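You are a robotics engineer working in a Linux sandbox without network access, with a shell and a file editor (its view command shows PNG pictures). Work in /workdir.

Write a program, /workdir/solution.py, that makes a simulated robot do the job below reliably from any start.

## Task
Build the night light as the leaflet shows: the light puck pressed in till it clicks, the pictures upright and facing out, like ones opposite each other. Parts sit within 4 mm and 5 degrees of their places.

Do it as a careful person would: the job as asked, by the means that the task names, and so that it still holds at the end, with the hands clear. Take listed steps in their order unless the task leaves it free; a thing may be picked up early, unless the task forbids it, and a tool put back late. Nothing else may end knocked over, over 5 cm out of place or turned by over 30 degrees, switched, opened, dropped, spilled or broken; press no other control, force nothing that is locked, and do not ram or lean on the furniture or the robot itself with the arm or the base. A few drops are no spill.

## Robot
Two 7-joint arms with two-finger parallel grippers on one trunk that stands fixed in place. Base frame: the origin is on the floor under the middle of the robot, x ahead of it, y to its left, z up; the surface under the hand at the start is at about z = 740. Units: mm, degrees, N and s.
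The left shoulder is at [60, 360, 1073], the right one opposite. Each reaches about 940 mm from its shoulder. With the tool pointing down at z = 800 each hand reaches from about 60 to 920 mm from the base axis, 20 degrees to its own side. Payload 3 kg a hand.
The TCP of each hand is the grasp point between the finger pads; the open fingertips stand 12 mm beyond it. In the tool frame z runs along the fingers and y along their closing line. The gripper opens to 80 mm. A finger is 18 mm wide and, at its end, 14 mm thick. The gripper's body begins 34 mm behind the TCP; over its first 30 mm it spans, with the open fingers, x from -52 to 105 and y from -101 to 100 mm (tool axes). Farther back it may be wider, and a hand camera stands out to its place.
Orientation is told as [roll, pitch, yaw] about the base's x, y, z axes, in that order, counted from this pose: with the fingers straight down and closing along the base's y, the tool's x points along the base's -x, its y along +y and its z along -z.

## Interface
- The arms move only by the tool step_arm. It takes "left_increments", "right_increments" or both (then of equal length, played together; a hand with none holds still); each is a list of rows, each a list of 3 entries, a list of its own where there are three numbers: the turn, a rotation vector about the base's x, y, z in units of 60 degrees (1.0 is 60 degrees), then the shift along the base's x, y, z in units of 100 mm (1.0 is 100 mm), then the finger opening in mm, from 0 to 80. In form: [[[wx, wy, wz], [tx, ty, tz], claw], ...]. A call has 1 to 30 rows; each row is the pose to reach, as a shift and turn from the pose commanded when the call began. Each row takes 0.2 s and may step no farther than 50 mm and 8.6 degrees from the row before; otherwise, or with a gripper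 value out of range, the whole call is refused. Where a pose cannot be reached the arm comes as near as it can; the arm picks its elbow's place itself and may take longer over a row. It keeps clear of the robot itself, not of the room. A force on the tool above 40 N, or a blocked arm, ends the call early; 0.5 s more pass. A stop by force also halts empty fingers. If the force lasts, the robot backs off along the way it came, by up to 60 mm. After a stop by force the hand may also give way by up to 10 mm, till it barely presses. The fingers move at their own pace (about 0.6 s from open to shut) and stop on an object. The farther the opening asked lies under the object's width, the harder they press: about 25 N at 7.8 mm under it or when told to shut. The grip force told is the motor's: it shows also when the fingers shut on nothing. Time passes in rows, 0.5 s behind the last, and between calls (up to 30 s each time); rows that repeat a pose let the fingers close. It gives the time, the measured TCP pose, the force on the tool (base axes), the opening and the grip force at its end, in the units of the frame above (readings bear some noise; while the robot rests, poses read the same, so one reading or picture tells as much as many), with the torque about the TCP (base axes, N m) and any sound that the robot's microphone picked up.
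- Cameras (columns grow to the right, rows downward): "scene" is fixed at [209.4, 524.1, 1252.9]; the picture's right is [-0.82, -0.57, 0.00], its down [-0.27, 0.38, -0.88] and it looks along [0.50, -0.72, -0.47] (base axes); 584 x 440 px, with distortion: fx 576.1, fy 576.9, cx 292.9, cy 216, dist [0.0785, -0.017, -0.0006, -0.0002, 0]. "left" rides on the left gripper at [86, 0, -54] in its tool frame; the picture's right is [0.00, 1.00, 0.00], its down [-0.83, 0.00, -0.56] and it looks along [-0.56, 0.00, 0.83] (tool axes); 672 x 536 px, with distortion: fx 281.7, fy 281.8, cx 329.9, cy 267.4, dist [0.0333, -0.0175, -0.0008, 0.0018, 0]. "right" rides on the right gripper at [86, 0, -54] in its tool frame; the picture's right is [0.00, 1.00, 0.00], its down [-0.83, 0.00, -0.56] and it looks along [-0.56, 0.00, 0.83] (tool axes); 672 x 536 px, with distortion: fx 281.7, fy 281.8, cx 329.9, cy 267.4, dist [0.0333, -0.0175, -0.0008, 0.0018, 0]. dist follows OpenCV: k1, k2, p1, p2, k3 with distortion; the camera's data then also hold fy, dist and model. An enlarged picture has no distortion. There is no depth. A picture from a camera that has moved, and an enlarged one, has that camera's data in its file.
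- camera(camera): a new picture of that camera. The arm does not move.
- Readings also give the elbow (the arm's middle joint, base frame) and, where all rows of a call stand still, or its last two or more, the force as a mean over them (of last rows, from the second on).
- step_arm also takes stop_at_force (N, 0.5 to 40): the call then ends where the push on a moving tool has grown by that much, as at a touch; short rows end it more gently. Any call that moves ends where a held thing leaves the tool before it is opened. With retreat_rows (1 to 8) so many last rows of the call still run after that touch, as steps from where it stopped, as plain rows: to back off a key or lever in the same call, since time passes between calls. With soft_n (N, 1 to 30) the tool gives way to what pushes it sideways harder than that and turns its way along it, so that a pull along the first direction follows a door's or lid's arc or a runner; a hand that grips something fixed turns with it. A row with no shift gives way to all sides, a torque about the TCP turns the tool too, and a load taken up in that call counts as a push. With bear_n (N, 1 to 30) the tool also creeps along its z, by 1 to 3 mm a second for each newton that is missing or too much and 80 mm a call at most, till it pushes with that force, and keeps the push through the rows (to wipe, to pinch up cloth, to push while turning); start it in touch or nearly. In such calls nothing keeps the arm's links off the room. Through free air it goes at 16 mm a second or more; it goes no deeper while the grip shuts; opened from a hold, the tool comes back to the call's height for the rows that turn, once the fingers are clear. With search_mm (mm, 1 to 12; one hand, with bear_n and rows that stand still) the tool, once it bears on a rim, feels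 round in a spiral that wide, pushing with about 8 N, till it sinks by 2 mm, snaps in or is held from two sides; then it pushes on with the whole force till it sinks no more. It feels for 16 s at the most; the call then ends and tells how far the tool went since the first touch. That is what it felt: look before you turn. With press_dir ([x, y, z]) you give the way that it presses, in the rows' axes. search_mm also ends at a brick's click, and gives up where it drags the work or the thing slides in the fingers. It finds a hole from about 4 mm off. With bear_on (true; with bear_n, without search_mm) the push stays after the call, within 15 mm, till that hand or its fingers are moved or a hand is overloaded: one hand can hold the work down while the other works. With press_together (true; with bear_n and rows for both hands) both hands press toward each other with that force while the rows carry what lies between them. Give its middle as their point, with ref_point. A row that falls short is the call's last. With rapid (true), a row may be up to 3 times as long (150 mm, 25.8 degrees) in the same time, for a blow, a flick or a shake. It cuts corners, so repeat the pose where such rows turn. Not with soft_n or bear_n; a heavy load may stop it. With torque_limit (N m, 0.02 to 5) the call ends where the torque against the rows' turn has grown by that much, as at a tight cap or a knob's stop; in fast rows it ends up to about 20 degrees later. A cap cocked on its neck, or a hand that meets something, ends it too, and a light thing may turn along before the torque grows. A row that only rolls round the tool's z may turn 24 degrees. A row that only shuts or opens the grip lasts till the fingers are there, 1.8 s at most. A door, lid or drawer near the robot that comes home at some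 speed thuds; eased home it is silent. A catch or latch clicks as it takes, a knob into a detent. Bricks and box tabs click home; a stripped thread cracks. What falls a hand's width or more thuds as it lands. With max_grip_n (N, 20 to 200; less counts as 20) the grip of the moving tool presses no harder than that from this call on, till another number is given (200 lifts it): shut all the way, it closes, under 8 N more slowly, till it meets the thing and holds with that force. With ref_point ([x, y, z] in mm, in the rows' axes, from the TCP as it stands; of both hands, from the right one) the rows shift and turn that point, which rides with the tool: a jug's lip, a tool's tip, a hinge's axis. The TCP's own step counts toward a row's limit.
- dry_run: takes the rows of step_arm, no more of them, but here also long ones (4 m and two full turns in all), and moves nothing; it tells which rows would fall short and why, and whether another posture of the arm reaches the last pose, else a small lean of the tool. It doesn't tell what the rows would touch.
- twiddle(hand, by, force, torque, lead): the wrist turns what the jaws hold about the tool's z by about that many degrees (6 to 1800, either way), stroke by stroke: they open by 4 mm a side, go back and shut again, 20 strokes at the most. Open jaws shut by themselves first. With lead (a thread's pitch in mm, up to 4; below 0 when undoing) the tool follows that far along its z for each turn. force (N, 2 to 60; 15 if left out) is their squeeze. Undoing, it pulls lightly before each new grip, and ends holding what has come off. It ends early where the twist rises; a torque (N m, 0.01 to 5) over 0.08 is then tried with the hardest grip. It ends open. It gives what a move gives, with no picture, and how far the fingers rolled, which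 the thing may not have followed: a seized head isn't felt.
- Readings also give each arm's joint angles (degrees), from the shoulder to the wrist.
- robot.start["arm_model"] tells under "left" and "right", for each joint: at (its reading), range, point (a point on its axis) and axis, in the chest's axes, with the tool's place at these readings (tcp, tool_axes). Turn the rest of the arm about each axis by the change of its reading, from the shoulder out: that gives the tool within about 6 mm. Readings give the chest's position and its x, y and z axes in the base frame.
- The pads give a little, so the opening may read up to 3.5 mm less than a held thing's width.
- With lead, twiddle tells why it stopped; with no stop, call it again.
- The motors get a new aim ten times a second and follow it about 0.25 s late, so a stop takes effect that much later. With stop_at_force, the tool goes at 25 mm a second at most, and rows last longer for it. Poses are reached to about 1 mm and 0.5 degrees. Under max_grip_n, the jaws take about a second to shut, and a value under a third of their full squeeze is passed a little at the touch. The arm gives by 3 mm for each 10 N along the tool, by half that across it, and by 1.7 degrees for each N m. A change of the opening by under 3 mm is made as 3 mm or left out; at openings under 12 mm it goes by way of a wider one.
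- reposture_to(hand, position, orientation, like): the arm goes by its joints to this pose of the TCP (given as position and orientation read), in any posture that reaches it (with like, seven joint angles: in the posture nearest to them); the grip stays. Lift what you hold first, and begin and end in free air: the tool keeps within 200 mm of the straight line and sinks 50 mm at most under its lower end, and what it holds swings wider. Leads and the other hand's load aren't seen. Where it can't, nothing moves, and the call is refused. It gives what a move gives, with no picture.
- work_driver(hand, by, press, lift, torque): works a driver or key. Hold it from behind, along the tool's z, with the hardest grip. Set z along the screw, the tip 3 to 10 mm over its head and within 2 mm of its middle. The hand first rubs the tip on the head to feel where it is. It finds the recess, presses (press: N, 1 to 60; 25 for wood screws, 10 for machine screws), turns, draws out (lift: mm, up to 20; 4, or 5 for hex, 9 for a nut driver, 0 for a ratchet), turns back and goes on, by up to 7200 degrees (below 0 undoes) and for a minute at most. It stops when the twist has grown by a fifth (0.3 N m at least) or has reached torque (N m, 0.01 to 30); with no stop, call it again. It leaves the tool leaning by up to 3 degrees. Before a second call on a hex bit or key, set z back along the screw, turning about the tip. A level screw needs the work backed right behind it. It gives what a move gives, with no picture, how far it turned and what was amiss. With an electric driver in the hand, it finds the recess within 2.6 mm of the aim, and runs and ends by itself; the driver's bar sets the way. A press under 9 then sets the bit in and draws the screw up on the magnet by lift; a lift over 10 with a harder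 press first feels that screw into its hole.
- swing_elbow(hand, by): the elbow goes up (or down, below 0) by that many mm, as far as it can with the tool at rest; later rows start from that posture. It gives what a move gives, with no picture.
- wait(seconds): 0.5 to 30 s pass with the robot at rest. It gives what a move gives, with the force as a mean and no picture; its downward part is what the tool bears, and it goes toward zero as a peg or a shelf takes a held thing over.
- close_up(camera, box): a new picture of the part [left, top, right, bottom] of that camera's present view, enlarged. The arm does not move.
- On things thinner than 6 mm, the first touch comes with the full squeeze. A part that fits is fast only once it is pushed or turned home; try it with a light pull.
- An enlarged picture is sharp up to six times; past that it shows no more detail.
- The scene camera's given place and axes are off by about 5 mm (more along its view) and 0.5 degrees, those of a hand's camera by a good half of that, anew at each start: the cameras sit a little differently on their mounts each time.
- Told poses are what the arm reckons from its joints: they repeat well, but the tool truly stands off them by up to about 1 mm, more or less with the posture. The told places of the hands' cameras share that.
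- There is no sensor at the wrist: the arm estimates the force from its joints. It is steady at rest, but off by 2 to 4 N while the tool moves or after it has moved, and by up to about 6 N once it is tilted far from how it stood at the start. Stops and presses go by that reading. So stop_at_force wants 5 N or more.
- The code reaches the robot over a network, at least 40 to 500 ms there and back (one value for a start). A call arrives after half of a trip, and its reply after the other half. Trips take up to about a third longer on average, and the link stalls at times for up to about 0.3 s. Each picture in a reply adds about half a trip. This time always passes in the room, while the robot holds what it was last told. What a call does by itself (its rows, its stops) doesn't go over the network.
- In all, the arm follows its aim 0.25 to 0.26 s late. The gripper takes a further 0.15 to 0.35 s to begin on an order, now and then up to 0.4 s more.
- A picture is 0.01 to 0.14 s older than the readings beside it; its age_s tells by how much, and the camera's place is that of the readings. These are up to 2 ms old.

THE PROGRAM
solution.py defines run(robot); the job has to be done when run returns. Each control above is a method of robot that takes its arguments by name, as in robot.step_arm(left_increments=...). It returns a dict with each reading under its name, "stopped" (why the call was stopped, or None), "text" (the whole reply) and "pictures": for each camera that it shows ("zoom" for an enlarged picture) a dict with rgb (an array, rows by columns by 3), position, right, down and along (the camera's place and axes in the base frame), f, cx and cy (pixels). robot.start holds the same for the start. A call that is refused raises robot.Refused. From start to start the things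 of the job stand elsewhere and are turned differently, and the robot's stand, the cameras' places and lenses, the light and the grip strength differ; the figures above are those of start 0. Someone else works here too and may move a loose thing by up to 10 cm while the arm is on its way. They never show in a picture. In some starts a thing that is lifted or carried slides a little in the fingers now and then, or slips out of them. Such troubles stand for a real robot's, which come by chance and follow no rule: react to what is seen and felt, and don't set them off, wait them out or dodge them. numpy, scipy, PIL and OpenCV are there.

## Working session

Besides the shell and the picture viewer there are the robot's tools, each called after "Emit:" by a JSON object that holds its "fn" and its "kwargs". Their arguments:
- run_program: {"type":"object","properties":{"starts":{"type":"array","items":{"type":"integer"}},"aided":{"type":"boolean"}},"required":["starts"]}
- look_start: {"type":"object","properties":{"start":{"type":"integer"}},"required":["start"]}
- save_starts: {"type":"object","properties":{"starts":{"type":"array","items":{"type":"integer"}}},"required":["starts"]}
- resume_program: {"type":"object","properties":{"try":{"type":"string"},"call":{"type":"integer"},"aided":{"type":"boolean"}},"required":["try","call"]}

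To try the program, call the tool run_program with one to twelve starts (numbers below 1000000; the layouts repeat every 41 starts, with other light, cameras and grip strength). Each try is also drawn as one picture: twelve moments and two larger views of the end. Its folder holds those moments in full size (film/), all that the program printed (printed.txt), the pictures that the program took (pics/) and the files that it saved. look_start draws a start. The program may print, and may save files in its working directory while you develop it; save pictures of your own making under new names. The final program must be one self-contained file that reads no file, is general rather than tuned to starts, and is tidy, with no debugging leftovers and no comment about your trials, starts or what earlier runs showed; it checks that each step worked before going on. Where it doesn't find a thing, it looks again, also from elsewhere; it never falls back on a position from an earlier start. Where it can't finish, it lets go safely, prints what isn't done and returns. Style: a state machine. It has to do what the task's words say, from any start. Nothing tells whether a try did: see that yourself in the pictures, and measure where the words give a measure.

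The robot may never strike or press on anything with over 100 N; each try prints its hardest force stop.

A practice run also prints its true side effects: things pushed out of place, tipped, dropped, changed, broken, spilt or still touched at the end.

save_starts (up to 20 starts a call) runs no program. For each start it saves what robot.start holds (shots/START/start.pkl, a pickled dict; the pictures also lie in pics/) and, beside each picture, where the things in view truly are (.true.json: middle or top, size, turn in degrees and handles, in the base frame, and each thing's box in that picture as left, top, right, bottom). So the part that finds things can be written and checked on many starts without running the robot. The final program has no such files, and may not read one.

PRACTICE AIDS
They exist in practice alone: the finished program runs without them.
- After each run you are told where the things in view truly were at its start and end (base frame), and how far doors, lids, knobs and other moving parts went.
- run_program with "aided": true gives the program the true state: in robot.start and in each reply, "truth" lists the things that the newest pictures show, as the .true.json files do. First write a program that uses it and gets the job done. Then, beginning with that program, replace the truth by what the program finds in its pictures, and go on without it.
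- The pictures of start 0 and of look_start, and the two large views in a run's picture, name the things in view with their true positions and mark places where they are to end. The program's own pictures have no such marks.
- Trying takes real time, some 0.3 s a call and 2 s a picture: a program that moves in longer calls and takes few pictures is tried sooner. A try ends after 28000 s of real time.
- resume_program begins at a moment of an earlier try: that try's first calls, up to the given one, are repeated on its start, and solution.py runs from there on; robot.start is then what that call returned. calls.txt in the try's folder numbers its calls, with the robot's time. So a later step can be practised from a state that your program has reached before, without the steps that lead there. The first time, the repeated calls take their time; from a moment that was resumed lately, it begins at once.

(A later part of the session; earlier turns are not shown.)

```bash
cd /workdir; cat src/60_job.py
```

```text
# ---------------------------------------------------------------------------
# The parts
# ---------------------------------------------------------------------------

@dataclasses.dataclass(frozen=True)
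class Kind:
    shape: Shape
    side: str           # the hand that fits it
    period: int         # turning it by this much about its z changes nothing; 0 for a round part
    grip_yaws: range    # ways to turn the hand for a grip
    grip_height: float  # of the TCP above its foot
    claw: float         # opening on the way to it
    width: float        # opening while it is held
    squeeze: float
    entry: float        # how far above its seat it first meets its mate

    @property
    def overhang(self):
        """How far it reaches above the TCP."""
        return self.shape.corners[:, 2].max() - self.grip_height


PUCK_KIND = Kind(PUCK, "left", 0, range(0, 360, 15), 31.5, 32, 12.5, 40, RECESS_DEPTH)
DIFFUSER_KIND = Kind(DIFFUSER, "left", 0, range(0, 360, 15), 28, 46, 28.5, 25, 16)
POST_KIND = Kind(POST, "left", 90, range(0, 360, 90), 63, 30, 16, 40, TENON_LENGTH)
PANEL_KIND = Kind(PANEL, "right", 360, range(90, 360, 180), 63, 18, 3, 40, POST_LENGTH)
ROOF_KIND = Kind(ROOF, "right", 90, range(0, 360, 90), 45, 40, 20.7, 60, 7)

# How the parts that stand free show on a chart: the height, half sides or radius, and band of their outline.
OUTLINES = {PUCK_KIND: (TRAY_FLOOR + PUCK_TOP, 20, 10),
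            DIFFUSER_KIND: (32, 16, 12),
            ROOF_KIND: (BASE_TOP, (56, 56), 12)}

# Seats, in the frame of the base. The panels go round it, each with its picture outward.
PUCK_SEAT = upright((0, 0, BASE_TOP - RECESS_DEPTH))
DIFFUSER_SEAT = shifted(PUCK_SEAT, (0, 0, PUCK_TOP))
POST_SEATS = [upright((x, y, BASE_TOP)) for x, y in HOLES]
PANEL_SEATS = [upright((0, 0, 0), yaw) @ upright((HOLE_OFFSET, 0, BASE_TOP), 180) for yaw in (0, -90, 180, 90)]
ROOF_SEAT = upright((0, 0, BASE_TOP + POST_LENGTH - ROOF_KIND.entry))

SQUARE_YAWS = np.arange(-45, 45, 2)
HALF_TURN = upright((0, 0, 0), 180)


@dataclasses.dataclass(eq=False)
class Thing:
    name: str
    shape: Shape
    frame: np.ndarray = None


@dataclasses.dataclass(eq=False)
class Part(Thing):
    kind: Kind = None
    tray: Thing = None
    slot: np.ndarray = None     # in the frame of the tray, for a part that stands in a rack
    seat: np.ndarray = None     # in the frame of the base
    colour: str = None
    sought: bool = False        # a hand has gone for it, so it may have left its slot
    fitted: bool = False

    @property
    def unread(self):
        """Whether it is a panel whose picture has not been looked at yet."""
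        return self.kind is PANEL_KIND and self.colour is None

    @property
    def tilted(self):
        return self.frame is not None and self.frame[2, 2] < 0.99

    @property
    def lying(self):
        return self.tilted and self.frame[2, 2] < 0.8

    @property
    def middle(self):
        return place(self.frame, self.shape.middle)

    def seatings(self, hold):
        """The tool poses, in the frame of the base, that put the part in its seat if it is held like this."""
        return [self.seat @ upright((0, 0, 0), yaw) @ inverse(hold) for yaw in range(0, 360, self.kind.period or 15)]


def outline(shape, frame, margin):
    """Corners of a box round the shape."""
    return place(frame, box(*zip(shape.corners.min(axis=0) - margin, shape.corners.max(axis=0) + margin)))


def gap_between(one, one_frame, other, other_frame):
    into = inverse(other_frame) @ one_frame
    return min(other.gap(place(into, one.skin)), one.gap(place(inverse(into), other.skin)))


def workable(demands, base, spare):
    return all(any(hand.works_at(base @ tool, spare) for tool in tools) for hand, tools in demands)


def read_panel(view, frame, screens):
    """The colour of a panel, and whether the face that the view shows bears a figure."""
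    y, z = np.meshgrid(np.arange(-30.0, 31), np.arange(22.0, 76))
    points = place(frame, np.stack([0 * y, y, z], axis=-1))
    rgb = view.sample(view.project(points))
    seen = view.sees(points.reshape(-1, 3), screens).reshape(y.shape)
    green = cv2.GaussianBlur(rgb[..., 1], (3, 3), 0.7)
    darker = green < 0.8 * ndimage.grey_closing(green, (25, 25))
    return max(("pink", "blue"), key=lambda colour: likeness(colour, rgb)[seen].sum()), darker[seen].mean() > 0.12


# ---------------------------------------------------------------------------
# The job
# ---------------------------------------------------------------------------

class State(enum.Enum):
    SURVEY = enum.auto()
    SEEK = enum.auto()
    MAKE_ROOM = enum.auto()
    NEXT_PART = enum.auto()
    LOCATE = enum.auto()
    GRASP = enum.auto()
    CARRY = enum.auto()
    ALIGN = enum.auto()
    INSERT = enum.auto()
    PRESS = enum.auto()
    CHECK = enum.auto()
    PUT_BACK = enum.auto()
    GIVE_UP = enum.auto()
    WITHDRAW = enum.auto()
    DONE = enum.auto()


class Job:
    """The left hand fits the puck, the diffuser and the posts; then it watches the right hand fit the rest."""

    VISITS = 8      # to one state for one part, before the job is given up
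    HANDLING = (State.GRASP, State.CARRY, State.ALIGN, State.INSERT, State.PRESS, State.CHECK, State.PUT_BACK)

    # Where the left and the right hand look over the table from: x, y and pitch.
    SURVEY_SPOTS = (((660, 130, 15), (660, -230, 15)),
                    ((700, 200, 0), (700, -130, 0)),
                    ((560, 260, 10), (560, -360, 10)))
    # The yaws and pitches from which a hand looks at one spot.
    SIDES = ((70, 0), (-20, 30), (-110, 0), (-20, 0), (25, -5), (-65, -5), (-20, -15))

    def __init__(self, robot):
        self.robot = robot
        self.hands = {side: Hand(robot, side) for side in ("left", "right")}
        self.left, self.right = self.hands.values()
        self.base = Thing("base", BASE)
        beige, green = self.trays = Thing("beige tray", BEIGE_TRAY), Thing("green tray", GREEN_TRAY)
        stock = [("puck", PUCK_KIND, beige, None, PUCK_SEAT), ("diffuser", DIFFUSER_KIND, beige, None, DIFFUSER_SEAT),
                 *[("post", POST_KIND, beige, *spots) for spots in zip(POST_SLOTS, POST_SEATS)],
                 *[("panel", PANEL_KIND, green, *spots) for spots in zip(PANEL_SLOTS, PANEL_SEATS)],
                 ("roof", ROOF_KIND, green, None, ROOF_SEAT)]
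        self.parts = [Part(name, kind.shape, None, kind, *rest) for name, kind, *rest in stock]
        self.table_edge = None
        self.hand, self.part = self.left, self.parts[0]
        self.grasp_pose = None      # of the tool, as it takes the part
        self.origin = None          # of the part, as it was taken
        self.hold = None            # of the part, in the tool frame
        self.seat = None            # of the part, once it is in its place
        self.last_touch = None      # where the part was last in the hand or under it
        self.visits = collections.Counter()

    def run(self):
        """Each state is the method of its name, which returns the next state."""
        after_trouble = {State.GIVE_UP: State.WITHDRAW, State.WITHDRAW: State.DONE}
        state = State.SURVEY
        while state is not State.DONE:
            self.visits[state, self.part] += 1
            if self.visits[state, self.part] > self.VISITS:
                state = State.GIVE_UP
            try:
                state = getattr(self, state.name.lower())()
            except (Trouble, self.robot.Refused) as trouble:
                print(f"{state.name}: {trouble}")
                if state in self.HANDLING:
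                    self.last_touch = self.hand.tool[:3, 3]
                state = after_trouble.get(state, State.SURVEY)
        missing = [part.name for part in self.parts if not part.fitted]
        print("Not fitted: " + ", ".join(missing) if missing else "The night light is built.")

    # What is where

    def other(self, hand):
        return self.right if hand is self.left else self.left

    def things(self, *but):
        return [each for each in (self.base, *self.trays, *self.parts) if each.frame is not None and each not in but]

    def screens(self, *but):
        return [(thing.shape, thing.frame, -0.3) for thing in self.things(*but)]

    def set_base(self, frame):
        """The base is at this pose, and with it all that is fitted to it."""
        self.base.frame = frame
        for part in self.parts:
            if part.fitted:
                part.frame = frame @ part.seat

    def set_tray(self, tray, frame):
        """The tray is at this pose, and with it the parts that still stand in its rack."""
        tray.frame = frame
        for part in self.parts:
            if part.tray is tray and part.slot is not None and not part.sought:
                part.frame = frame @ part.slot

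    def look(self, hand, points=None):
        return hand.look(points, self.other(hand).shapes())

    def fit_base(self, views, span):
        """Finds the base round where it is believed to be; returns the support."""
        frame, support = fit(views, BASE, self.base.frame, (span, span, 0, 0, 0, 2 + span / 4), (2, 2, 0.5, 0, 0, 2),
                             screens=self.screens(self.base))
        if support > 0.6:
            self.set_base(frame)
        return support

    def find_base(self, span):
        if self.fit_base([self.look(self.hand, outline(BASE, self.base.frame, span + 4))], span) <= 0.6:
            raise Trouble("the base is not where it was")

    def take_stock(self, views):
        """Finds the trays, the base and the parts still to come; returns what is missing."""
        for tray, colour, half in zip(self.trays, ("beige", "green"), ((100, 95), (100, 120))):
            frame, score = Chart(views, TRAY_RIM, colour).best(half, 10, np.arange(-60, 61, 2))
            if score < 0.4:
                return [tray]
            self.set_tray(tray, frame)
        if not self.spot_base(views):
            return [self.base]
        table = Chart(views, 0, "grey").values[:, np.abs(Chart.Y[0] - self.base.frame[1, 3]) < 100].mean(axis=1)
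        if self.table_edge is None:
            self.table_edge = Chart.X[np.argmax(ndimage.minimum_filter1d(table, 9, origin=-4) > 0.8), 0]
        held = self.part if self.hand.load else None
        loose = [part for part in self.parts if (part.slot is None or part.sought) and not part.fitted]
        return [part for part in loose if part is not held and not part.tilted and not self.spot(part, views)]

    def spot_base(self, views):
        before, begun = self.base.frame, self.parts[0].fitted
        allowed = Chart.within(before, 130, 130) if begun else True
        frame, score = Chart(views, BASE_TOP, "brown").best(
            (56, 56), 12, SQUARE_YAWS, allowed & ~Chart.within(self.trays[1].frame, 120, 140))
        if not begun:
            self.set_base(frame)
            return score > 0.5
        fits = []
        for guess in (before, upright(frame[:3, 3], yaw_of(before) + wrap(yaw_of(frame) - yaw_of(before), 90))):
            self.set_base(guess)
            fits.append((self.fit_base(views, 12), self.base.frame))
        support, frame = max(fits, key=lambda found: found[0])
        self.set_base(frame if support > 0.6 and (distance(frame, before) > 4 or angle(frame, before) > 3) else before)
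        return support > 0.6

    def spot(self, part, views):
        """Finds a part in its slot or its seat, or standing free in its tray or near where it was last seen."""
        guesses = [self.base.frame @ part.seat] if part.sought else []
        if part.slot is not None:
            guesses.append(part.tray.frame @ part.slot)
        if part.kind in OUTLINES:
            allowed = Chart.within(part.tray.frame, 100, 110)
            if part.frame is not None:
                allowed |= Chart.within(upright(part.frame[:3, 3]), 140, 140)
            if part.kind is ROOF_KIND:
                allowed &= ~Chart.within(self.base.frame, 70, 70)
            height, half, band = OUTLINES[part.kind]
            yaws = SQUARE_YAWS if part.kind.period else (0,)
            frame, score = Chart(views, height, part.shape.colour).best(half, band, yaws, allowed)
            if score > 0.45:
                guesses.append(lifted(frame, self.floor_at(frame)))
        turn, screens = 3 if part.kind.period else 0, self.screens(part)
        fits = [fit(views, part.shape, guess, (5, 5, 0, 0, 0, turn), (3, 3, 0.2, 0, 0, turn), screens=screens)
                for guess in guesses]
        frame, support = max(fits, key=lambda found: found[1], default=(None, 0.0))
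        if support > 0.5:
            part.frame = frame
        return support > 0.5

    def floor_at(self, frame):
        """How far above the table a thing stands at this spot."""
        for each in self.trays:
            if (np.abs(place(inverse(each.frame), frame[:3, 3])) < each.shape.corners.max(axis=0))[:2].all():
                return TRAY_FLOOR
        return 0.0

    def shows(self, part, tool):
        """The share of the part that other things leave in view of the camera, from this tool pose."""
        into = inverse(tool)
        screens = [(shape, into @ frame, margin) for shape, frame, margin in self.screens(part)]
        return self.hand.lens.sees(place(into @ part.frame, part.shape.skin), screens).mean()

    def sight(self, part, spans):
        """Looks closely for the part round where it is believed to stand; returns its pose and the view."""
        turn = 3 if part.kind.period or part.lying else 0
        level, best = inverse(part.frame) @ upright(part.frame[:3, 3]), (0.0, None, None)
        for span in spans:
            if best[0] < 0.8:
                view = self.look(self.hand, outline(part.shape, part.frame, span + 3))
                frame, support = fit([view], part.shape, part.frame, (span, span, 0, 0, 0, turn),
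                                     (3, 3, 0.2, 0, 0, turn), level, self.screens(part))
                best = max(best, (support, frame, view), key=lambda found: found[0])
        if best[0] < 0.55:
            raise Trouble(f"the {part.name} is not where it was")
        return best[1:]

    def find_standing(self, part):
        """Finds the part closely, from above its grip if it shows from there; a panel aslant, to see its face."""
        hand, grip = self.hand, self.choose_grip(part)
        above = lifted(grip, part.kind.overhang + 52)
        if part.kind is PANEL_KIND:
            above = tool_pose(above[:3, 3], tool_yaw(grip) - wrap(tool_yaw(grip)) / 2)
        spots = [above] + [hand.aimed(part.middle, 230, yaw, 0) for yaw in (0, 45, -45, 90, -90)]
        spots = [spot for spot in spots if hand.reaches(spot, 2) and self.shows(part, spot) > 0.4] or [above]
        self.travel(hand, spots[(self.visits[State.LOCATE, part] - 1) % len(spots)])
        frame, view = self.sight(part, (10, 24))
        if part.slot is not None and distance(frame, part.tray.frame @ part.slot) < 12:
            self.set_tray(part.tray, shifted(part.tray.frame, (*(frame - part.tray.frame @ part.slot)[:2, 3], 0)))
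< truncated lines 317-489 >
...nel not yet read may face either way and need any seat.
        """
        cases = [part for part in self.parts if part.kind.period and not (part.fitted or part.unread or part.tilted)]
        cases += [dataclasses.replace(part, frame=part.frame @ upright((0, 0, 0), turn), seat=seat)
                  for part in self.parts if part.unread for turn in (0, 180) for seat in PANEL_SEATS]
        found = []
        for part in cases:
            hand = self.hands[part.kind.side]
            grips = self.grips(part, hand)
            axis = part.frame[:3, 2]
            straight = [grip for grip in grips if slant_of(grip, axis) < slant_of(grips[0], axis) + 1]
            sure = [grip for grip in straight if hand.works_at(grip, 10)]
            holds = [inverse(grip) @ part.frame for grip in sure or straight]
            found.append((hand, [tool for hold in holds for tool in part.seatings(hold)]))
        return found

    def handles(self):
        """Ways to hold the base: the thing that is gripped, the tool's pose on the base, and the width of the grip."""
        if not self.parts[0].fitted:
            return [(self.base, upright((0, 0, 0), side) @ tool_pose((0, 37, 28.5 + abs(pitch) / 10), flip, pitch), 35)
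                    for pitch in (0, 25, -15) for side in range(0, 360, 90) for flip in (0, 180)]
        return [(part, inverse(self.base.frame) @ grip, part.kind.width)
                for part in self.parts[::-1] if part.fitted for grip in self.grips(part, self.hand)]

    def plan_slide(self, demands):
        """The nearest free spot for the base at which both hands can work all round it, and a handle to move it by."""
        hand, start = self.hand, self.base.frame
        lamp = [self.base, *[part for part in self.parts if part.fitted]]
        handles = [(pinch, width) for thing, pinch, width in self.handles()
                   if hand.reaches(lifted(start @ pinch, 80), 5)
                   and self.clearance(hand.shapes(start @ pinch, width + 15), thing) > 2]
        moves = sorted(itertools.product(range(-300, 21, 10), range(-150, 151, 10), range(-36, 37, 6)),
                       key=lambda move: math.hypot(move[0], move[1]) + 1.5 * abs(move[2]))

        def room(frame):
            return min(gap_between(BASE, frame, thing.shape, thing.frame) for thing in self.things(*lamp))

        at_start = room(start)
        for margin, (x, y, turn) in itertools.product((16, 6), moves):
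            spot = shifted(start, (x, y, 0)) @ upright((0, 0, 0), turn)
            on_table = place(spot, BASE.corners)[:, 0].min() > self.table_edge + 30
            if not (on_table and workable(demands, spot, margin) and room(spot) > margin):
                continue
            way = [between(start, spot, share) for share in np.linspace(0, 1, 6)]
            if any(room(frame) < min(margin / 2, at_start - 1) for frame in way):
                continue
            for pinch, width in handles:
                if hand.reaches(spot @ pinch) and all(
                        self.clearance(hand.shapes(frame @ pinch, width + 15), *lamp) > 10 for frame in way):
                    return spot, pinch, width
        raise Trouble("there is no spot for the base that both hands reach")

    # Getting about

    def cruise_height(self, hand, *tools):
        """The height of the TCP at which the hand and its load pass over everything."""
        carried = (self.part,) if hand.load else ()
        tops = [place(thing.frame, thing.shape.corners)[:, 2].max() for thing in self.things(*carried)]
        corners = np.vstack([shape.corners for shape, _ in hand.shapes()]
                            + [place(self.hold, part.shape.corners) for part in carried])
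        hanging = -min((corners @ tool[2, :3]).min() for tool in tools)
        return max(tops, default=TABLE_Z + 150) + 18 + sum(part.kind.overhang for part in carried) + hanging

    def travel(self, hand, goal):
        height = max(self.cruise_height(hand, hand.tool, goal), min(hand.tool[2, 3], goal[2, 3]))
        hand.rise_to(height)
        if goal[2, 3] < height:
            hand.move(lifted(goal, height - goal[2, 3]))
        hand.move(goal)

    def park(self, hand):
        spot = tool_pose((420, 400 * hand.sign, 1060))
        if distance(hand.tool, spot) > 20:
            self.travel(hand, spot)

    def watch(self):
        """The left hand goes to watch the lamp across its corner; for a second attempt it leaves more room."""
        side = np.clip(135 + wrap(yaw_of(self.base.frame), 90), 105, 165)
        span = 340 + 40 * min(self.visits[State.CARRY, self.part], 2)
        spot = self.left.aimed(place(self.base.frame, (0, 0, 115)), span, side - 180, -33)
        if distance(self.left.tool, spot) > 20:
            self.travel(self.left, spot)

    def step_away(self):
        self.hand.move(lifted(self.hand.tool, self.part.kind.overhang + 18), 10)
        self.hand.open(80)
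        self.hand.move(lifted(self.hand.tool, 35))

    def back_off(self, hand):
        """Lifts the hand clear; an empty hand first lets go of anything that it may touch."""
        if not hand.load:
            hand.open(min(80, hand.opening + 8))
        hand.rise_to(TABLE_Z + 200, 20)
        if not hand.load:
            hand.open(80)

    # States

    def survey(self):
        """Looks over the table from above, from more and more spots until everything is found."""
        part, hands, views, missing = self.part, (self.hand, self.other(self.hand)), [], self.trays
        self.back_off(self.hand)
        for count in range(len(self.SURVEY_SPOTS)):
            spots = self.SURVEY_SPOTS[(self.visits[State.SURVEY, part] - 1 + count) % len(self.SURVEY_SPOTS)]
            for hand in hands:
                x, y, pitch = spots[hand is self.right]
                self.travel(hand, tool_pose((x, y, 1070), 0, pitch))
                if hand.white is None:
                    hand.calibrate()
            if self.left.white is not None and self.right.white is not None:
                views += [self.look(hand) for hand in hands]
                if self.hand.load:
                    part.frame = self.hand.tool @ self.hold
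                    for view in views[-2:]:
                        view.hands.append((part.shape, part.frame, 5.0))
                missing = self.take_stock(views)
                if not missing:
                    break
        astray = part.sought and not part.fitted and not self.hand.load
        if any(thing is not part or not astray for thing in missing):
            raise Trouble("not found: " + ", ".join(thing.name for thing in missing))
        return State.SEEK if astray and (missing or part.tilted or part.slot is not None) else State.MAKE_ROOM

    def seek(self):
        """Looks from several sides for a part that may have fallen over: first widely, then closely."""
        self.park(self.other(self.hand))
        guess = self.guess_attitude(self.part, self.look_round(self.last_touch, 290))
        self.part.frame, _ = self.size_up(self.part, guess)
        return State.MAKE_ROOM

    def make_room(self):
        """Slides the base, as little as will do, to where both hands can work all round it."""
        if self.hand.load:
            return State.NEXT_PART if self.visits[State.CARRY, self.part] % 3 else State.PUT_BACK
        demands = self.demands()
        if workable(demands, self.base.frame, 8 if self.visits[State.MAKE_ROOM, self.parts[0]] == 1 else 2):
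            return State.NEXT_PART
        hand = self.hand = self.left if self.base.frame[1, 3] > 0 else self.right
        self.park(self.other(hand))
        spot, pinch, width = self.plan_slide(demands)
        self.travel(hand, lifted(self.base.frame @ pinch, 80))
        hand.open(width + 15)
        self.find_base(10)
        tool = upright((*self.base.frame[:2, 3], TABLE_Z), yaw_of(self.base.frame)) @ pinch
        hand.settle(lifted(tool, 22))
        self.find_base(2)
        if hand.feel(tool, 8, 2):
            hand.grip(25)
            if abs(hand.opening - width) < 3:
                hand.feel(spot @ pinch, 15, 5)
                moved = hand.tool @ inverse(pinch)
                self.set_base(upright((*moved[:2, 3], TABLE_Z), yaw_of(moved)))
            hand.open(width + 15)
        hand.move(lifted(hand.tool, 80))
        self.find_base(6)
        return State.MAKE_ROOM

    def next_part(self):
        """Chooses the next part by the leaflet; one that has fallen over or is hemmed in comes after its like."""
        waiting = [part for part in self.parts if not part.fitted]
        if not waiting:
            return State.WITHDRAW
        like = [part for part in waiting if part.kind is waiting[0].kind]
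        self.hand = self.hands[like[0].kind.side]
        if like[0].kind is POST_KIND:
            for post in like:
                post.seat = POST_SEATS[-len(like)]
        if not self.hand.load:
            self.part = next((part for part in like if not part.lying and self.fitting_grip(part) is not None), like[0])
        if self.hand is self.left:
            self.park(self.right)
        else:
            self.watch()
        return State.CARRY if self.hand.load else State.LOCATE

    def locate(self):
        """Finds the part closely, reads it if it is a panel, and chooses a grip."""
        part = self.part
        part.sought, self.last_touch = True, part.middle
        self.hand.open(80)
        part.frame, view = self.size_up(part, part.frame) if part.tilted else self.find_standing(part)
        if part.unread:
            self.sort_panel(part, view)
        self.grasp_pose = self.choose_grip(part)
        return State.GRASP

    def grasp(self):
        """Looks once more just above the part, comes down by feel, and checks the width of what the fingers hold."""
        part, hand, kind = self.part, self.hand, self.part.kind
        hand.open(kind.claw)
        if angle(hand.tool, self.grasp_pose) > 8 or distance(hand.tool, self.grasp_pose) > kind.overhang + 70:
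            self.travel(hand, lifted(self.grasp_pose, kind.overhang + 52))
        hand.move(lifted(self.grasp_pose, kind.overhang + 38))
        hand.settle(lifted(self.grasp_pose, kind.overhang + 18))
        moved = self.shows(part, hand.tool) > 0.4 and distance(self.sight(part, (2,))[0], part.frame) > 4
        if moved or not hand.feel(self.grasp_pose, 8, 4):
            raise Trouble(f"the {part.name} is not between the fingers")
        hand.settle(self.grasp_pose)
        hand.grip(kind.squeeze)
        if abs(hand.opening - kind.width) > 2.2:
            raise Trouble(f"the fingers did not close on the {part.name}")
        hand.load, hand.sounds = hand.opening, ""
        self.origin, self.hold = part.frame, inverse(self.grasp_pose) @ part.frame
        hand.move(lifted(self.grasp_pose, 24), 8)
        return State.CARRY

    def carry(self):
        """Brings the part over its seat, if it can be fitted as it is held."""
        kind, tool = self.part.kind, self.placing(self.part, self.hold)
        if tool is None:
            return State.PUT_BACK
        self.travel(self.hand, lifted(tool, kind.entry + kind.overhang + 18))
        return State.ALIGN

    def align(self):
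        """Brings the part just above its seat, until the pictures confirm that it is there."""
        part, hover = self.part, self.part.kind.entry + 5
        for _ in range(5):
            self.measure()
            self.hand.settle(lifted(self.seat, hover) @ inverse(self.hold), 8)
            if distance(part.frame, lifted(self.seat, hover)) < 1.5:
                return State.INSERT
        raise Trouble(f"the {part.name} would not line up")

    def insert(self):
        """Lowers the part by feel, and lets go only once it has reached the depth of its seat."""
        part, hand = self.part, self.hand
        tool = self.seat @ inverse(self.hold)
        entered = hand.feel(lifted(tool, max(part.kind.entry - 5, 1)), 8, 1.5)
        if entered and part.kind.entry > 10:
            entered = hand.feel(lifted(tool, 3), 10, 4)
        if entered:
            hand.feel(lifted(tool, -4), 8, 1.0)
        if hand.tool[2, 3] - tool[2, 3] > (4.5 if part.kind is PUCK_KIND else 2.5):
            hand.move(lifted(tool, part.kind.entry + 8), 8)
            return State.ALIGN
        hand.open(part.kind.width + 8)
        part.frame = self.seat
        return State.PRESS if part.kind is PUCK_KIND else State.CHECK

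    def press(self):
        """Presses on the puck with a fingertip on each side of its light, harder and harder until it clicks."""
        hand = self.hand
        tool = tool_pose(place(self.seat, (0, 0, PUCK_TOP + 12)), tool_yaw(hand.tool))
        hand.move(lifted(hand.tool, 8), 8)
        hand.settle(lifted(tool, 5))
        for depth in range(3, 40, 3):
            if "snap" in hand.sounds or not hand.try_move(lifted(tool, -depth), 1.5):
                break
        self.part.fitted = "snap" in hand.sounds
        hand.move(lifted(tool, 5), 8)
        if not self.part.fitted:
            raise Trouble("the puck did not click")
        self.step_away()
        return State.NEXT_PART

    def check(self):
        """Looks whether the part sits in its seat; if it stands off, it is taken again."""
        part = self.part
        self.step_away()
        if self.hand is self.right:
            self.find_base(4)
        seat, views = self.view_seat()
        sideways, turn = (0 if part.kind is PANEL_KIND else 1), (2 if part.kind.period else 0)
        doubt, screens = (2, 2 * sideways, 2, 1, 1, turn), self.screens(part)
        seated = refine(views, part.shape, seat, doubt, screens=screens)
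        proud = fit(views, part.shape, lifted(seat, 6), (3, 3 * sideways, 9, 0, 0, 0), doubt, screens=screens)
        frame, support = clearly_best([seated, proud])
        if support < 0.55 or distance(frame, seat) > 3.5 or angle(frame, seat) > 4:
            raise Trouble(f"the {part.name} does not sit in its seat")
        part.fitted, part.frame = True, seat
        return State.NEXT_PART

    def put_back(self):
        """Lowers the held part by feel to where it was taken from or, if it was lying, to a handier place."""
        if self.origin[2, 2] < 0.8:
            self.origin = self.resting_place()
        tool = self.origin @ inverse(self.hold)
        self.travel(self.hand, lifted(tool, 24))
        self.hand.feel(lifted(tool, -2), 8, 1.5)
        self.hand.open(self.part.kind.width + 8)
        self.part.frame, self.last_touch = self.origin, tool[:3, 3]
        return State.SURVEY

    def give_up(self):
        """Sets down whatever is held."""
        if self.hand.load:
            self.put_back()
        return State.WITHDRAW

    def withdraw(self):
        """Takes both hands clear."""
        for hand in (self.hand, self.other(self.hand)):
            self.back_off(hand)
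            self.park(hand)
        return State.DONE


def run(robot):
    Job(robot).run()
```

```bash
cd /workdir; sed -n 315,492p src/60_job.py
```

```text
        if part.slot is not None and distance(frame, part.tray.frame @ part.slot) < 12:
            self.set_tray(part.tray, shifted(part.tray.frame, (*(frame - part.tray.frame @ part.slot)[:2, 3], 0)))
        return frame, view

    def look_round(self, point, span, points=None):
        """Views of a spot on the table from several sides."""
        hand, target, views = self.hand, np.array([*point[:2], TABLE_Z + 30]), []
        spots = [hand.aimed(target, span, yaw * hand.sign, pitch) for yaw, pitch in self.SIDES]
        for spot in sorted([spot for spot in spots if hand.reaches(spot, 2)][:4], key=hand.unwrapped_yaw):
            self.travel(hand, spot)
            views.append(self.look(hand, points))
        if not views:
            raise Trouble(f"the {hand.side} hand cannot look there")
        return views

    def guess_attitude(self, part, views):
        """The likeliest pose of a part that may lie anyhow round where it was last touched."""
        others = self.screens(part, *self.trays, *([] if part.kind is ROOF_KIND else [self.base]))
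        twins = [screen for screen in others if screen[0].colour == part.shape.colour]
        cloud = Cloud(views, self.last_touch, part.shape.colour, twins, others)
        found = [cloud.best(part.shape, radius) for radius in (30, 100, 210)]
        guesses = [frame for frame, score in found if score > 0.08]
        return clearly_best([refine(views, part.shape, frame, (5, 5, 5, 8, 8, 8), pose(part.shape.middle),
                                    self.screens(part), (3, 2, 1.4, 1, 1)) for frame in [part.frame] + guesses])[0]

    def size_up(self, part, guess):
        """Looks closely, from several sides, at a part that may lie anyhow; returns its pose and a view."""
        shape, pivot, screens, fits = part.shape, pose(part.shape.middle), self.screens(part), []
        views = self.look_round(place(guess, shape.middle), 260, outline(shape, guess, 20))
        for flip, spin in itertools.product((0, 180), set(part.kind.period * np.arange(4) / 4)):
            way = guess @ pivot @ pose(turn=(flip, 0, 0)) @ upright((0, 0, 0), spin) @ inverse(pivot)
            way = search(views, shape, way, (5, 5, 16, 0, 0, 0), pivot, screens)
            fits.append(refine(views, shape, way, (3, 3, 3, 4, 4, 8), pivot, screens, (1.4, 1, 0.7, 0.7, 0.5)))
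        frame, support = max(fits, key=lambda found: found[1] - angle(found[0], part.frame) / 6000)
        if support < 0.7:
            raise Trouble(f"the {part.name} was not made out")
        return frame, views[0]

    def sort_panel(self, panel, view):
        """Reads which way the panel faces, and gives it the seat opposite its like or beside the first panel."""
        colour, figure = read_panel(view, panel.frame, self.screens(panel))
        colours = [each.colour for each in self.parts if each.colour] + [colour]
        if colours.count(colour) > 2:
            raise Trouble("the panel's colour was not made out")
        if figure != (place(inverse(panel.frame), view.frame[:3, 3])[0] < 0):
            panel.frame, panel.slot = panel.frame @ HALF_TURN, panel.slot @ HALF_TURN
        panel.colour, panel.seat = colour, PANEL_SEATS[(colour != colours[0]) + 2 * (colours.count(colour) - 1)]

    def view_seat(self):
        """The seat's pose and views of the part, taken from the same spot so that the arm's own errors cancel."""
        part = self.part
        if self.hand is self.left:
            self.find_base(5)
            return self.base.frame @ part.seat, [self.look(self.hand, outline(part.shape, part.frame, 5))]
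        seat = self.base.frame @ part.seat
        posts, frame = (GATE, seat) if part.kind is PANEL_KIND else (CORNER_POSTS, lifted(self.base.frame, BASE_TOP))
        points = np.vstack([outline(posts, frame, 6), outline(part.shape, part.frame, 6)])
        own, watching = self.look(self.right, points), self.look(self.left, points)
        screens = self.screens(*[each for each in self.parts if each.kind is POST_KIND])
        seen, support = frame, 1.0
        if part.kind is PANEL_KIND:
            seen, support = fit([own], posts, frame, (4, 4, 0, 0, 0, 2), (2, 2, 0.5, 0, 0, 2), screens=screens)
        watched, second = fit([watching], posts, seen, (5, 5, 3, 0, 0, 0), (2, 2, 2, 0, 0, 0.3), screens=screens)
        if min(support, second) < 0.55:
            raise Trouble("the posts are not where they were")
        watching.frame = seen @ inverse(watched) @ watching.frame
        return seen @ inverse(frame) @ seat, [own, watching]

    def measure(self):
        """Finds the seat, and how the part lies in the fingers."""
        part, hand = self.part, self.hand
        part.frame = hand.tool @ self.hold
        seat, views = self.view_seat()
        doubt, slide = (3, 1, 3, 0.5, 3, 2 if part.kind.period else 0), part.kind.overhang / 2 + 5

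        def fit_held(slip, spans):
            guess = hand.tool @ slip @ self.hold
            return fit(views, part.shape, guess, spans, doubt, inverse(self.hold), self.screens(part))

        found = clearly_best([fit_held(pose(), (4, 0, 4, 0, 4, 0)),
                              fit_held(pose((0, 0, slide)), (8, 0, slide + 3, 0, 0, 0))])
        for turn in [(0, 0, 0)] + [turn for by in (7, -7, 14, -14) for turn in ((0, by, 0), (0, 0, by))]:
            if found[1] < 0.78:
                found = clearly_best([found, fit_held(pose((0, 0, slide), turn), (12, 0, slide + 3, 0, 4, 0))])
        if found[1] < 0.55:
            raise Trouble(f"the {part.name} was not made out in the fingers")
        part.frame, self.hold = found[0], inverse(hand.tool) @ found[0]
        turn = wrap(yaw_of(part.frame) - yaw_of(seat))
        self.seat = seat @ upright((0, 0, 0), turn - wrap(turn, part.kind.period) if part.kind.period else turn)

    # Planning

    def clearance(self, solids, *but):
        """The least gap between these (shape, frame) pairs and the table or anything on it."""
        least = 30.0
        for shape, frame in solids:
            least = min(least, place(frame, shape.corners)[:, 2].min() - TABLE_Z + 5)
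            for thing in self.things(*but):
                if distance(frame, thing.frame) < 300:
                    least = min(least, gap_between(shape, frame, thing.shape, thing.frame))
        return least

    def roomiest(self, options, part):
        """The first of the tool poses that leaves the hand room on its way down, else the one with the most, else None.

        A tight pose is better than one with more slant.
        """
        hand, opening, best, most = self.hand, part.kind.claw, None, 1.0
        for tool in options:
            if most > 2.5 and slant_of(tool) > slant_of(best) + 5:
                break
            solids = [solid for rise in (0, 25, 50) for solid in hand.shapes(lifted(tool, rise), opening)]
            room = self.clearance(solids, part)
            if room > most and hand.gets_to(tool):
                best, most = tool, room
            if most > 5:
                break
        return best

    def grips(self, part, hand, pitches=(0, -14, 14, -26, 26), drops=(0,), rises=(0,)):
        """Tool poses within the hand's reach that grip the part; the handiest first.

        Drops move the grip toward the part's foot, rises away from the table.
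        """
        kind, tools = part.kind, []
        for pitch, rise, drop, yaw in itertools.product(pitches, rises, drops, kind.grip_yaws):
            tool = part.frame @ tool_pose((0, 0, kind.grip_height + min(abs(pitch), 26) / 14 - drop), yaw, pitch)
            sunk = TABLE_Z + self.floor_at(tool) + 3 - place(tool, finger_pads(kind.claw).corners)[:, 2].min()
            if slant_of(tool) < 50 and abs(tool[2, 1]) < 0.2:
                tools.append(lifted(tool, max(sunk, rise)))
        return sorted(filter(hand.works_at, tools), key=lambda tool: hand.awkwardness(tool, part.frame[:3, 2]))

    def placing(self, part, hold):
        """The handiest tool pose that puts the part, held like this, in its seat; None if there is none."""
        tools = filter(self.hand.works_at, [self.base.frame @ tool for tool in part.seatings(hold)])
        return self.roomiest(sorted(tools, key=self.hand.awkwardness), part)

    def fitting_grip(self, part):
        """The handiest grip with which the part can be fitted; None if there is none."""
        grips = self.grips(part, self.hand, (-14, -26, -45, -55)) if part.lying else self.grips(part, self.hand)
        useful = (grip for grip in grips if self.placing(part, inverse(grip) @ part.frame) is not None)
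        return self.roomiest(useful, part)

    def choose_grip(self, part):
        """A grip for fitting the part or, if it lies badly, for moving it."""
        grip = self.fitting_grip(part)
        if grip is None and part.lying:
            grips = self.grips(part, self.hand, (90, -90, 70, -70, 110, -110, 135, -135),
                               part.kind.grip_height * np.array([0.3, 0, 0.6]), (0, 6, 11))
            grip = self.roomiest(sorted(grips, key=self.hand.awkwardness), part)
        if grip is None:
            raise Trouble(f"the {self.hand.side} hand has no way to get at the {part.name}")
        return grip

    def resting_place(self):
        """Where to lay down a part that was found lying, so that it can be taken again with a grip for fitting it."""
        part, axis = self.part, self.origin[:3, 2]
        middle = place(self.origin, part.shape.middle)
        level = turned(self.origin, middle, math.degrees(math.asin(axis[2])) * unit(np.cross(UP, axis)))
        thickness = middle[2] - place(level, part.shape.corners)[:, 2].min()
        for x, y, turn in itertools.product((-28, -50, -68), (0, 35, -35), range(0, 360, 30)):
            spot = place(part.tray.frame, (x, y, TRAY_FLOOR + thickness))
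            part.frame = shifted(turned(level, middle, (0, 0, turn)), spot - middle)
            tool = part.frame @ inverse(self.hold)
            room = self.clearance([(part.shape, part.frame), *self.hand.shapes(tool, part.kind.claw)], part)
            if room > 4 and self.hand.works_at(tool) and self.hand.gets_to(tool):
                grip = self.fitting_grip(part)
                if grip is not None and self.hand.reaches(grip, 50):
                    return part.frame
        return self.origin

    def demands(self):
        """For each square part to come: a hand, and tool poses on the base of which it has to reach one.

        The part is to be gripped as straight as it can be. A panel not yet read may face either way and need any seat.
        """
        cases = [part for part in self.parts if part.kind.period and not (part.fitted or part.unread or part.tilted)]
        cases += [dataclasses.replace(part, frame=part.frame @ upright((0, 0, 0), turn), seat=seat)
```

```bash
cd /workdir; cat src/50_hand.py src/10_geometry.py; cat src/00* 2>/dev/null; cat build.py
```

```text
# ---------------------------------------------------------------------------
# One arm with its gripper and camera
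# ---------------------------------------------------------------------------

class Trouble(Exception):
    """A step did not go as it should."""


class Hand:
    ROW_TURN, ROWS_PER_CALL = 7.5, 20
    GIVE = 0.35     # how far the arm yields to a newton
    FLANGE, WRIST_OFFSET, ARM_LENGTH = 207.0, 88.0, 719.0

    def __init__(self, robot, side):
        self.robot, self.side = robot, side
        self.sign = 1 if side == "left" else -1
        self.shoulder = np.array([60.0, 360.0 * self.sign, 1073.0])
        self.roll_range = robot.start["arm_model"][side]["range"][6]
        self.sounds = ""
        self.read(robot.start)
        self.claw = 80.0
        self.load = None
        picture = robot.start["pictures"][side]
        told = pose(picture["position"])
        axes = np.column_stack([picture[axis] for axis in ("right", "down", "along")])
        told[:3, :3] = Rotation.from_matrix(axes).as_matrix()
        self.mount = inverse(self.tool) @ told
        self.lens = View(picture, self.mount)
        self.white = None

    def read(self, reply):
        turn = Rotation.from_euler("xyz", reply[self.side + "_orientation"], degrees=True)
        self.tool = pose(reply[self.side + "_position"], turn.as_rotvec(degrees=True)) @ FINGERS_DOWN
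        self.aim = self.tool
        self.opening = reply[self.side + "_opening"]
        self.force = np.array(reply[self.side + "_force"])
        self.sounds += reply.get("heard") or ""

    def shapes(self, tool=None, opening=None):
        tool = self.tool if tool is None else tool
        return [(gripper_shape(round(self.opening if opening is None else opening)), tool), (CAMERA_AND_WRIST, tool)]

    def unwrapped_yaw(self, tool):
        middle = self.sign * np.mean(self.roll_range) + bearing(tool[:3, 3] - self.shoulder)
        return middle + wrap(tool_yaw(tool) - middle)

    def reaches(self, tool, spare=10.0):
        """Whether the arm is long enough for the pose, and its last joint turns far enough."""
        x, y, z = place(inverse(tool), self.shoulder)
        stretch = math.hypot(math.hypot(x, y) - self.WRIST_OFFSET, z + self.FLANGE)
        roll = self.sign * (self.unwrapped_yaw(tool) - bearing(tool[:3, 3] - self.shoulder))
        roll_left = min(roll - self.roll_range[0], self.roll_range[1] - roll)
        return stretch < self.ARM_LENGTH - spare and roll_left > 7 + spare / 2

    def works_at(self, tool, spare=2.0):
        """Whether the hand reaches the pose, and can come down to it from above."""
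        return self.reaches(tool, spare) and self.reaches(lifted(tool, 120), spare)

    def awkwardness(self, tool, axis=UP):
        """Grows as the fingers leave this axis and as the hand turns from its easiest heading."""
        return 20 * slant_of(tool, axis) + abs(wrap(tool_yaw(tool) - (-20 if self.side == "left" else 60)))

    def aimed(self, point, span, yaw, pitch):
        """The tool pose, turned like this, from which the camera looks at the point from so far away."""
        tool = tool_pose((0, 0, 0), yaw, pitch)
        return shifted(tool, point - place(tool @ self.mount, (0, 0, span)))

    def path(self, goal, pace):
        """Poses on the straight line to the goal, turning the way that the last joint allows."""
        first, last = self.unwrapped_yaw(self.aim), self.unwrapped_yaw(goal)
        start = self.aim.copy()
        start[:3, :3] = (pose(turn=(0, 0, last - first)) @ self.aim)[:3, :3]
        turning = math.hypot(last - first, angle(start, goal)) + 0.2 * min(abs(last - first), angle(start, goal))
        count = math.ceil(max(distance(start, goal) / pace, turning / self.ROW_TURN, 1))
        poses = []
        for share in np.arange(1, count + 1) / count:
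            frame = between(start, goal, share)
            frame[:3, :3] = pose(turn=(0, 0, (first - last) * (1 - share)))[:3, :3] @ frame[:3, :3]
            poses.append(frame)
        return poses

    def rows(self, poses):
        rows = [[(turn_between(self.aim, frame) / 60).tolist(), ((frame - self.aim)[:3, 3] / 100).tolist(), self.claw]
                for frame in poses]
        return {self.side + "_increments": rows}

    def gets_to(self, tool):
        """Whether the joints allow a steeply slanted pose, which only the robot can tell."""
        if slant_of(tool) < 30:
            return True
        poses = self.path(lifted(tool, 120), 40)[::-3][::-1] + [tool]
        return "would fall short" not in self.robot.dry_run(**self.rows(poses))["text"]

    def send(self, poses, **options):
        """Plays the poses in one call; returns whether it ended early."""
        reply = self.robot.step_arm(**self.rows(poses), **options)
        self.read(reply)
        stopped = bool(reply["stopped"]) or "out of reach" in reply["text"]
        if not stopped and distance(self.tool, poses[-1]) > 2:
            self.aim = poses[-1]
        if self.load is not None and self.opening < self.load - max(1.5, 0.25 * self.load):
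            self.load = None
            raise Trouble(f"the {self.side} hand lost its part")
        return stopped

    def try_move(self, goal, pace=40.0, **options):
        """Goes straight to the goal; returns False where something stopped the hand."""
        for _ in range(12):
            poses = self.path(goal, pace)
            if self.send(poses[:self.ROWS_PER_CALL], **options):
                return False
            if len(poses) <= self.ROWS_PER_CALL:
                return True
        return False

    def move(self, goal, pace=40.0):
        if not self.try_move(goal, pace):
            self.send([self.tool] * 4)
            raise Trouble(f"the {self.side} hand was stopped on its way")
        if distance(self.tool, goal) > 15 or angle(self.tool, goal) > 6:
            raise Trouble(f"the {self.side} hand fell short")

    def settle(self, goal, pace=40.0):
        """Moves, then takes out what the arm's readings say is left."""
        self.move(goal, pace)
        for _ in range(3):
            if distance(self.tool, goal) < 0.8 and angle(self.tool, goal) < 0.5:
                break
            self.send([goal, goal])

    def feel(self, goal, force, pace):
        """Moves until the push has grown by this force; returns whether it got all the way."""
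        return self.try_move(goal, pace, stop_at_force=force) and distance(self.tool, goal) < self.GIVE * force

    def rise_to(self, height, pace=40.0):
        if self.tool[2, 3] < height - 2:
            self.move(lifted(self.tool, height - self.tool[2, 3]), pace)

    def open(self, claw):
        self.load, self.claw = None, float(claw)
        if abs(self.opening - claw) > 1.5:
            self.send([self.tool] * 3)

    def grip(self, force):
        self.claw = 0.0
        self.send([self.tool] * 5, max_grip_n=force)

    def calibrate(self):
        """Takes the white from the table and the camera's true place from the finger pads that it sees."""
        picture = self.robot.camera(camera=self.side)["pictures"][self.side]
        white = table_white(picture)
        view = View(picture, self.mount, white)
        pads, along_view = finger_pads(self.opening), self.mount.copy()
        frame = search([view], pads, np.eye(4), (7, 7, 12, 0, 0, 0), along_view, steps=21)
        frame, support = refine([view], pads, frame, (5, 5, 5, 0, 0, 1), along_view)
        if support > 0.6:
            self.mount = self.lens.frame = inverse(frame) @ self.mount
            self.white = white

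    def look(self, points=None, others=()):
        """A view from the hand's camera, enlarged to these points if any are given."""
        if points is None:
            picture = self.robot.camera(camera=self.side)["pictures"][self.side]
        else:
            size = np.array(self.lens.rgb.shape[1::-1], float)
            pixels = np.clip(self.lens.project(place(inverse(self.tool), points)), 0, size)
            low, high = pixels.min(axis=0), pixels.max(axis=0)
            half = size / 2 * np.clip(((high - low) / size).max(), 1 / 6, 1)
            middle = np.clip((low + high) / 2, half, size - half)
            window = [int(value) for value in (*(middle - half), *(middle + half))]
            picture = self.robot.close_up(camera=self.side, box=window)["pictures"]["zoom"]
        hands = [(gripper_shape(round(self.opening)), self.tool, 0.4)] + [(*solid, 3.0) for solid in others]
        return View(picture, self.tool @ self.mount, self.white, hands)
"""Builds the night light by its leaflet: puck, diffuser, four posts, four picture panels, roof.

The hands' cameras find the things by colour, then closely by fitting the edges of their shapes. Each part is
measured again in the fingers, lowered into its seat by feel and looked at afterwards. Job is the state machine;
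after any trouble it surveys the table anew.
"""

import collections
import dataclasses
import enum
import functools
import itertools
import math

import cv2
import numpy as np
from scipy import ndimage
from scipy.spatial import ConvexHull
from scipy.spatial.transform import Rotation

# ---------------------------------------------------------------------------
# Poses (4 x 4 matrices; millimetres and degrees)
# ---------------------------------------------------------------------------

UP = np.array([0.0, 0.0, 1.0])


def pose(position=(0, 0, 0), turn=(0, 0, 0)):
    """The pose with this position and rotation vector."""
    matrix = np.eye(4)
    matrix[:3, :3] = Rotation.from_rotvec(np.array(turn, float), degrees=True).as_matrix()
    matrix[:3, 3] = position
    return matrix


def upright(position, yaw=0.0):
    return pose(position, (0, 0, yaw))


def inverse(frame):
    return np.linalg.inv(frame)


def place(frame, points):
    return np.asarray(points, float) @ frame[:3, :3].T + frame[:3, 3]


def shifted(frame, shift):
    """The frame moved along the robot's axes."""
    moved = frame.copy()
    moved[:3, 3] += shift
    return moved


def lifted(frame, height):
    return shifted(frame, (0, 0, height))


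def turned(frame, point, turn):
    """The frame turned about this point, which like the turn is given in the robot's axes."""
    return pose(point, turn) @ shifted(frame, -point)


def turn_between(start, end):
    return Rotation.from_matrix(end[:3, :3] @ start[:3, :3].T).as_rotvec(degrees=True)


def distance(one, other):
    return float(np.linalg.norm(one[:3, 3] - other[:3, 3]))


def angle(one, other):
    return float(np.linalg.norm(turn_between(one, other)))


def between(start, end, share):
    frame = pose(turn=share * turn_between(start, end)) @ start
    frame[:3, 3] = start[:3, 3] + share * (end[:3, 3] - start[:3, 3])
    return frame


def bearing(vector):
    return math.degrees(math.atan2(vector[1], vector[0]))


def yaw_of(frame):
    return bearing(frame[:3, 0])


def wrap(degrees, period=360.0):
    return (degrees + period / 2) % period - period / 2


def unit(vectors):
    return vectors / np.maximum(np.linalg.norm(vectors, axis=-1, keepdims=True), 1e-9)


FINGERS_DOWN = pose(turn=(0, 180, 0))


def tool_pose(position, yaw=0.0, pitch=0.0):
    """Fingers down. At yaw 0 the camera is on the robot's side; pitch above 0 raises it."""
    return upright(position, yaw) @ pose(turn=(0, pitch, 0)) @ FINGERS_DOWN


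def tool_yaw(tool):
    return wrap(bearing(tool[:3, 1]) - 90)


def slant_of(tool, axis=UP):
    return math.degrees(math.acos(np.clip(-tool[:3, 2] @ axis, -1, 1)))
import glob,sys
text='\n\n'.join(open(f).read().strip('\n')+'\n' for f in sorted(glob.glob('/workdir/src/*.py')))
if len(sys.argv)>1:
    for extra in sys.argv[1:]: text+='\n\n'+open(f'/workdir/dev/{extra}.py').read()
open('/workdir/solution.py','w').write(text)
```

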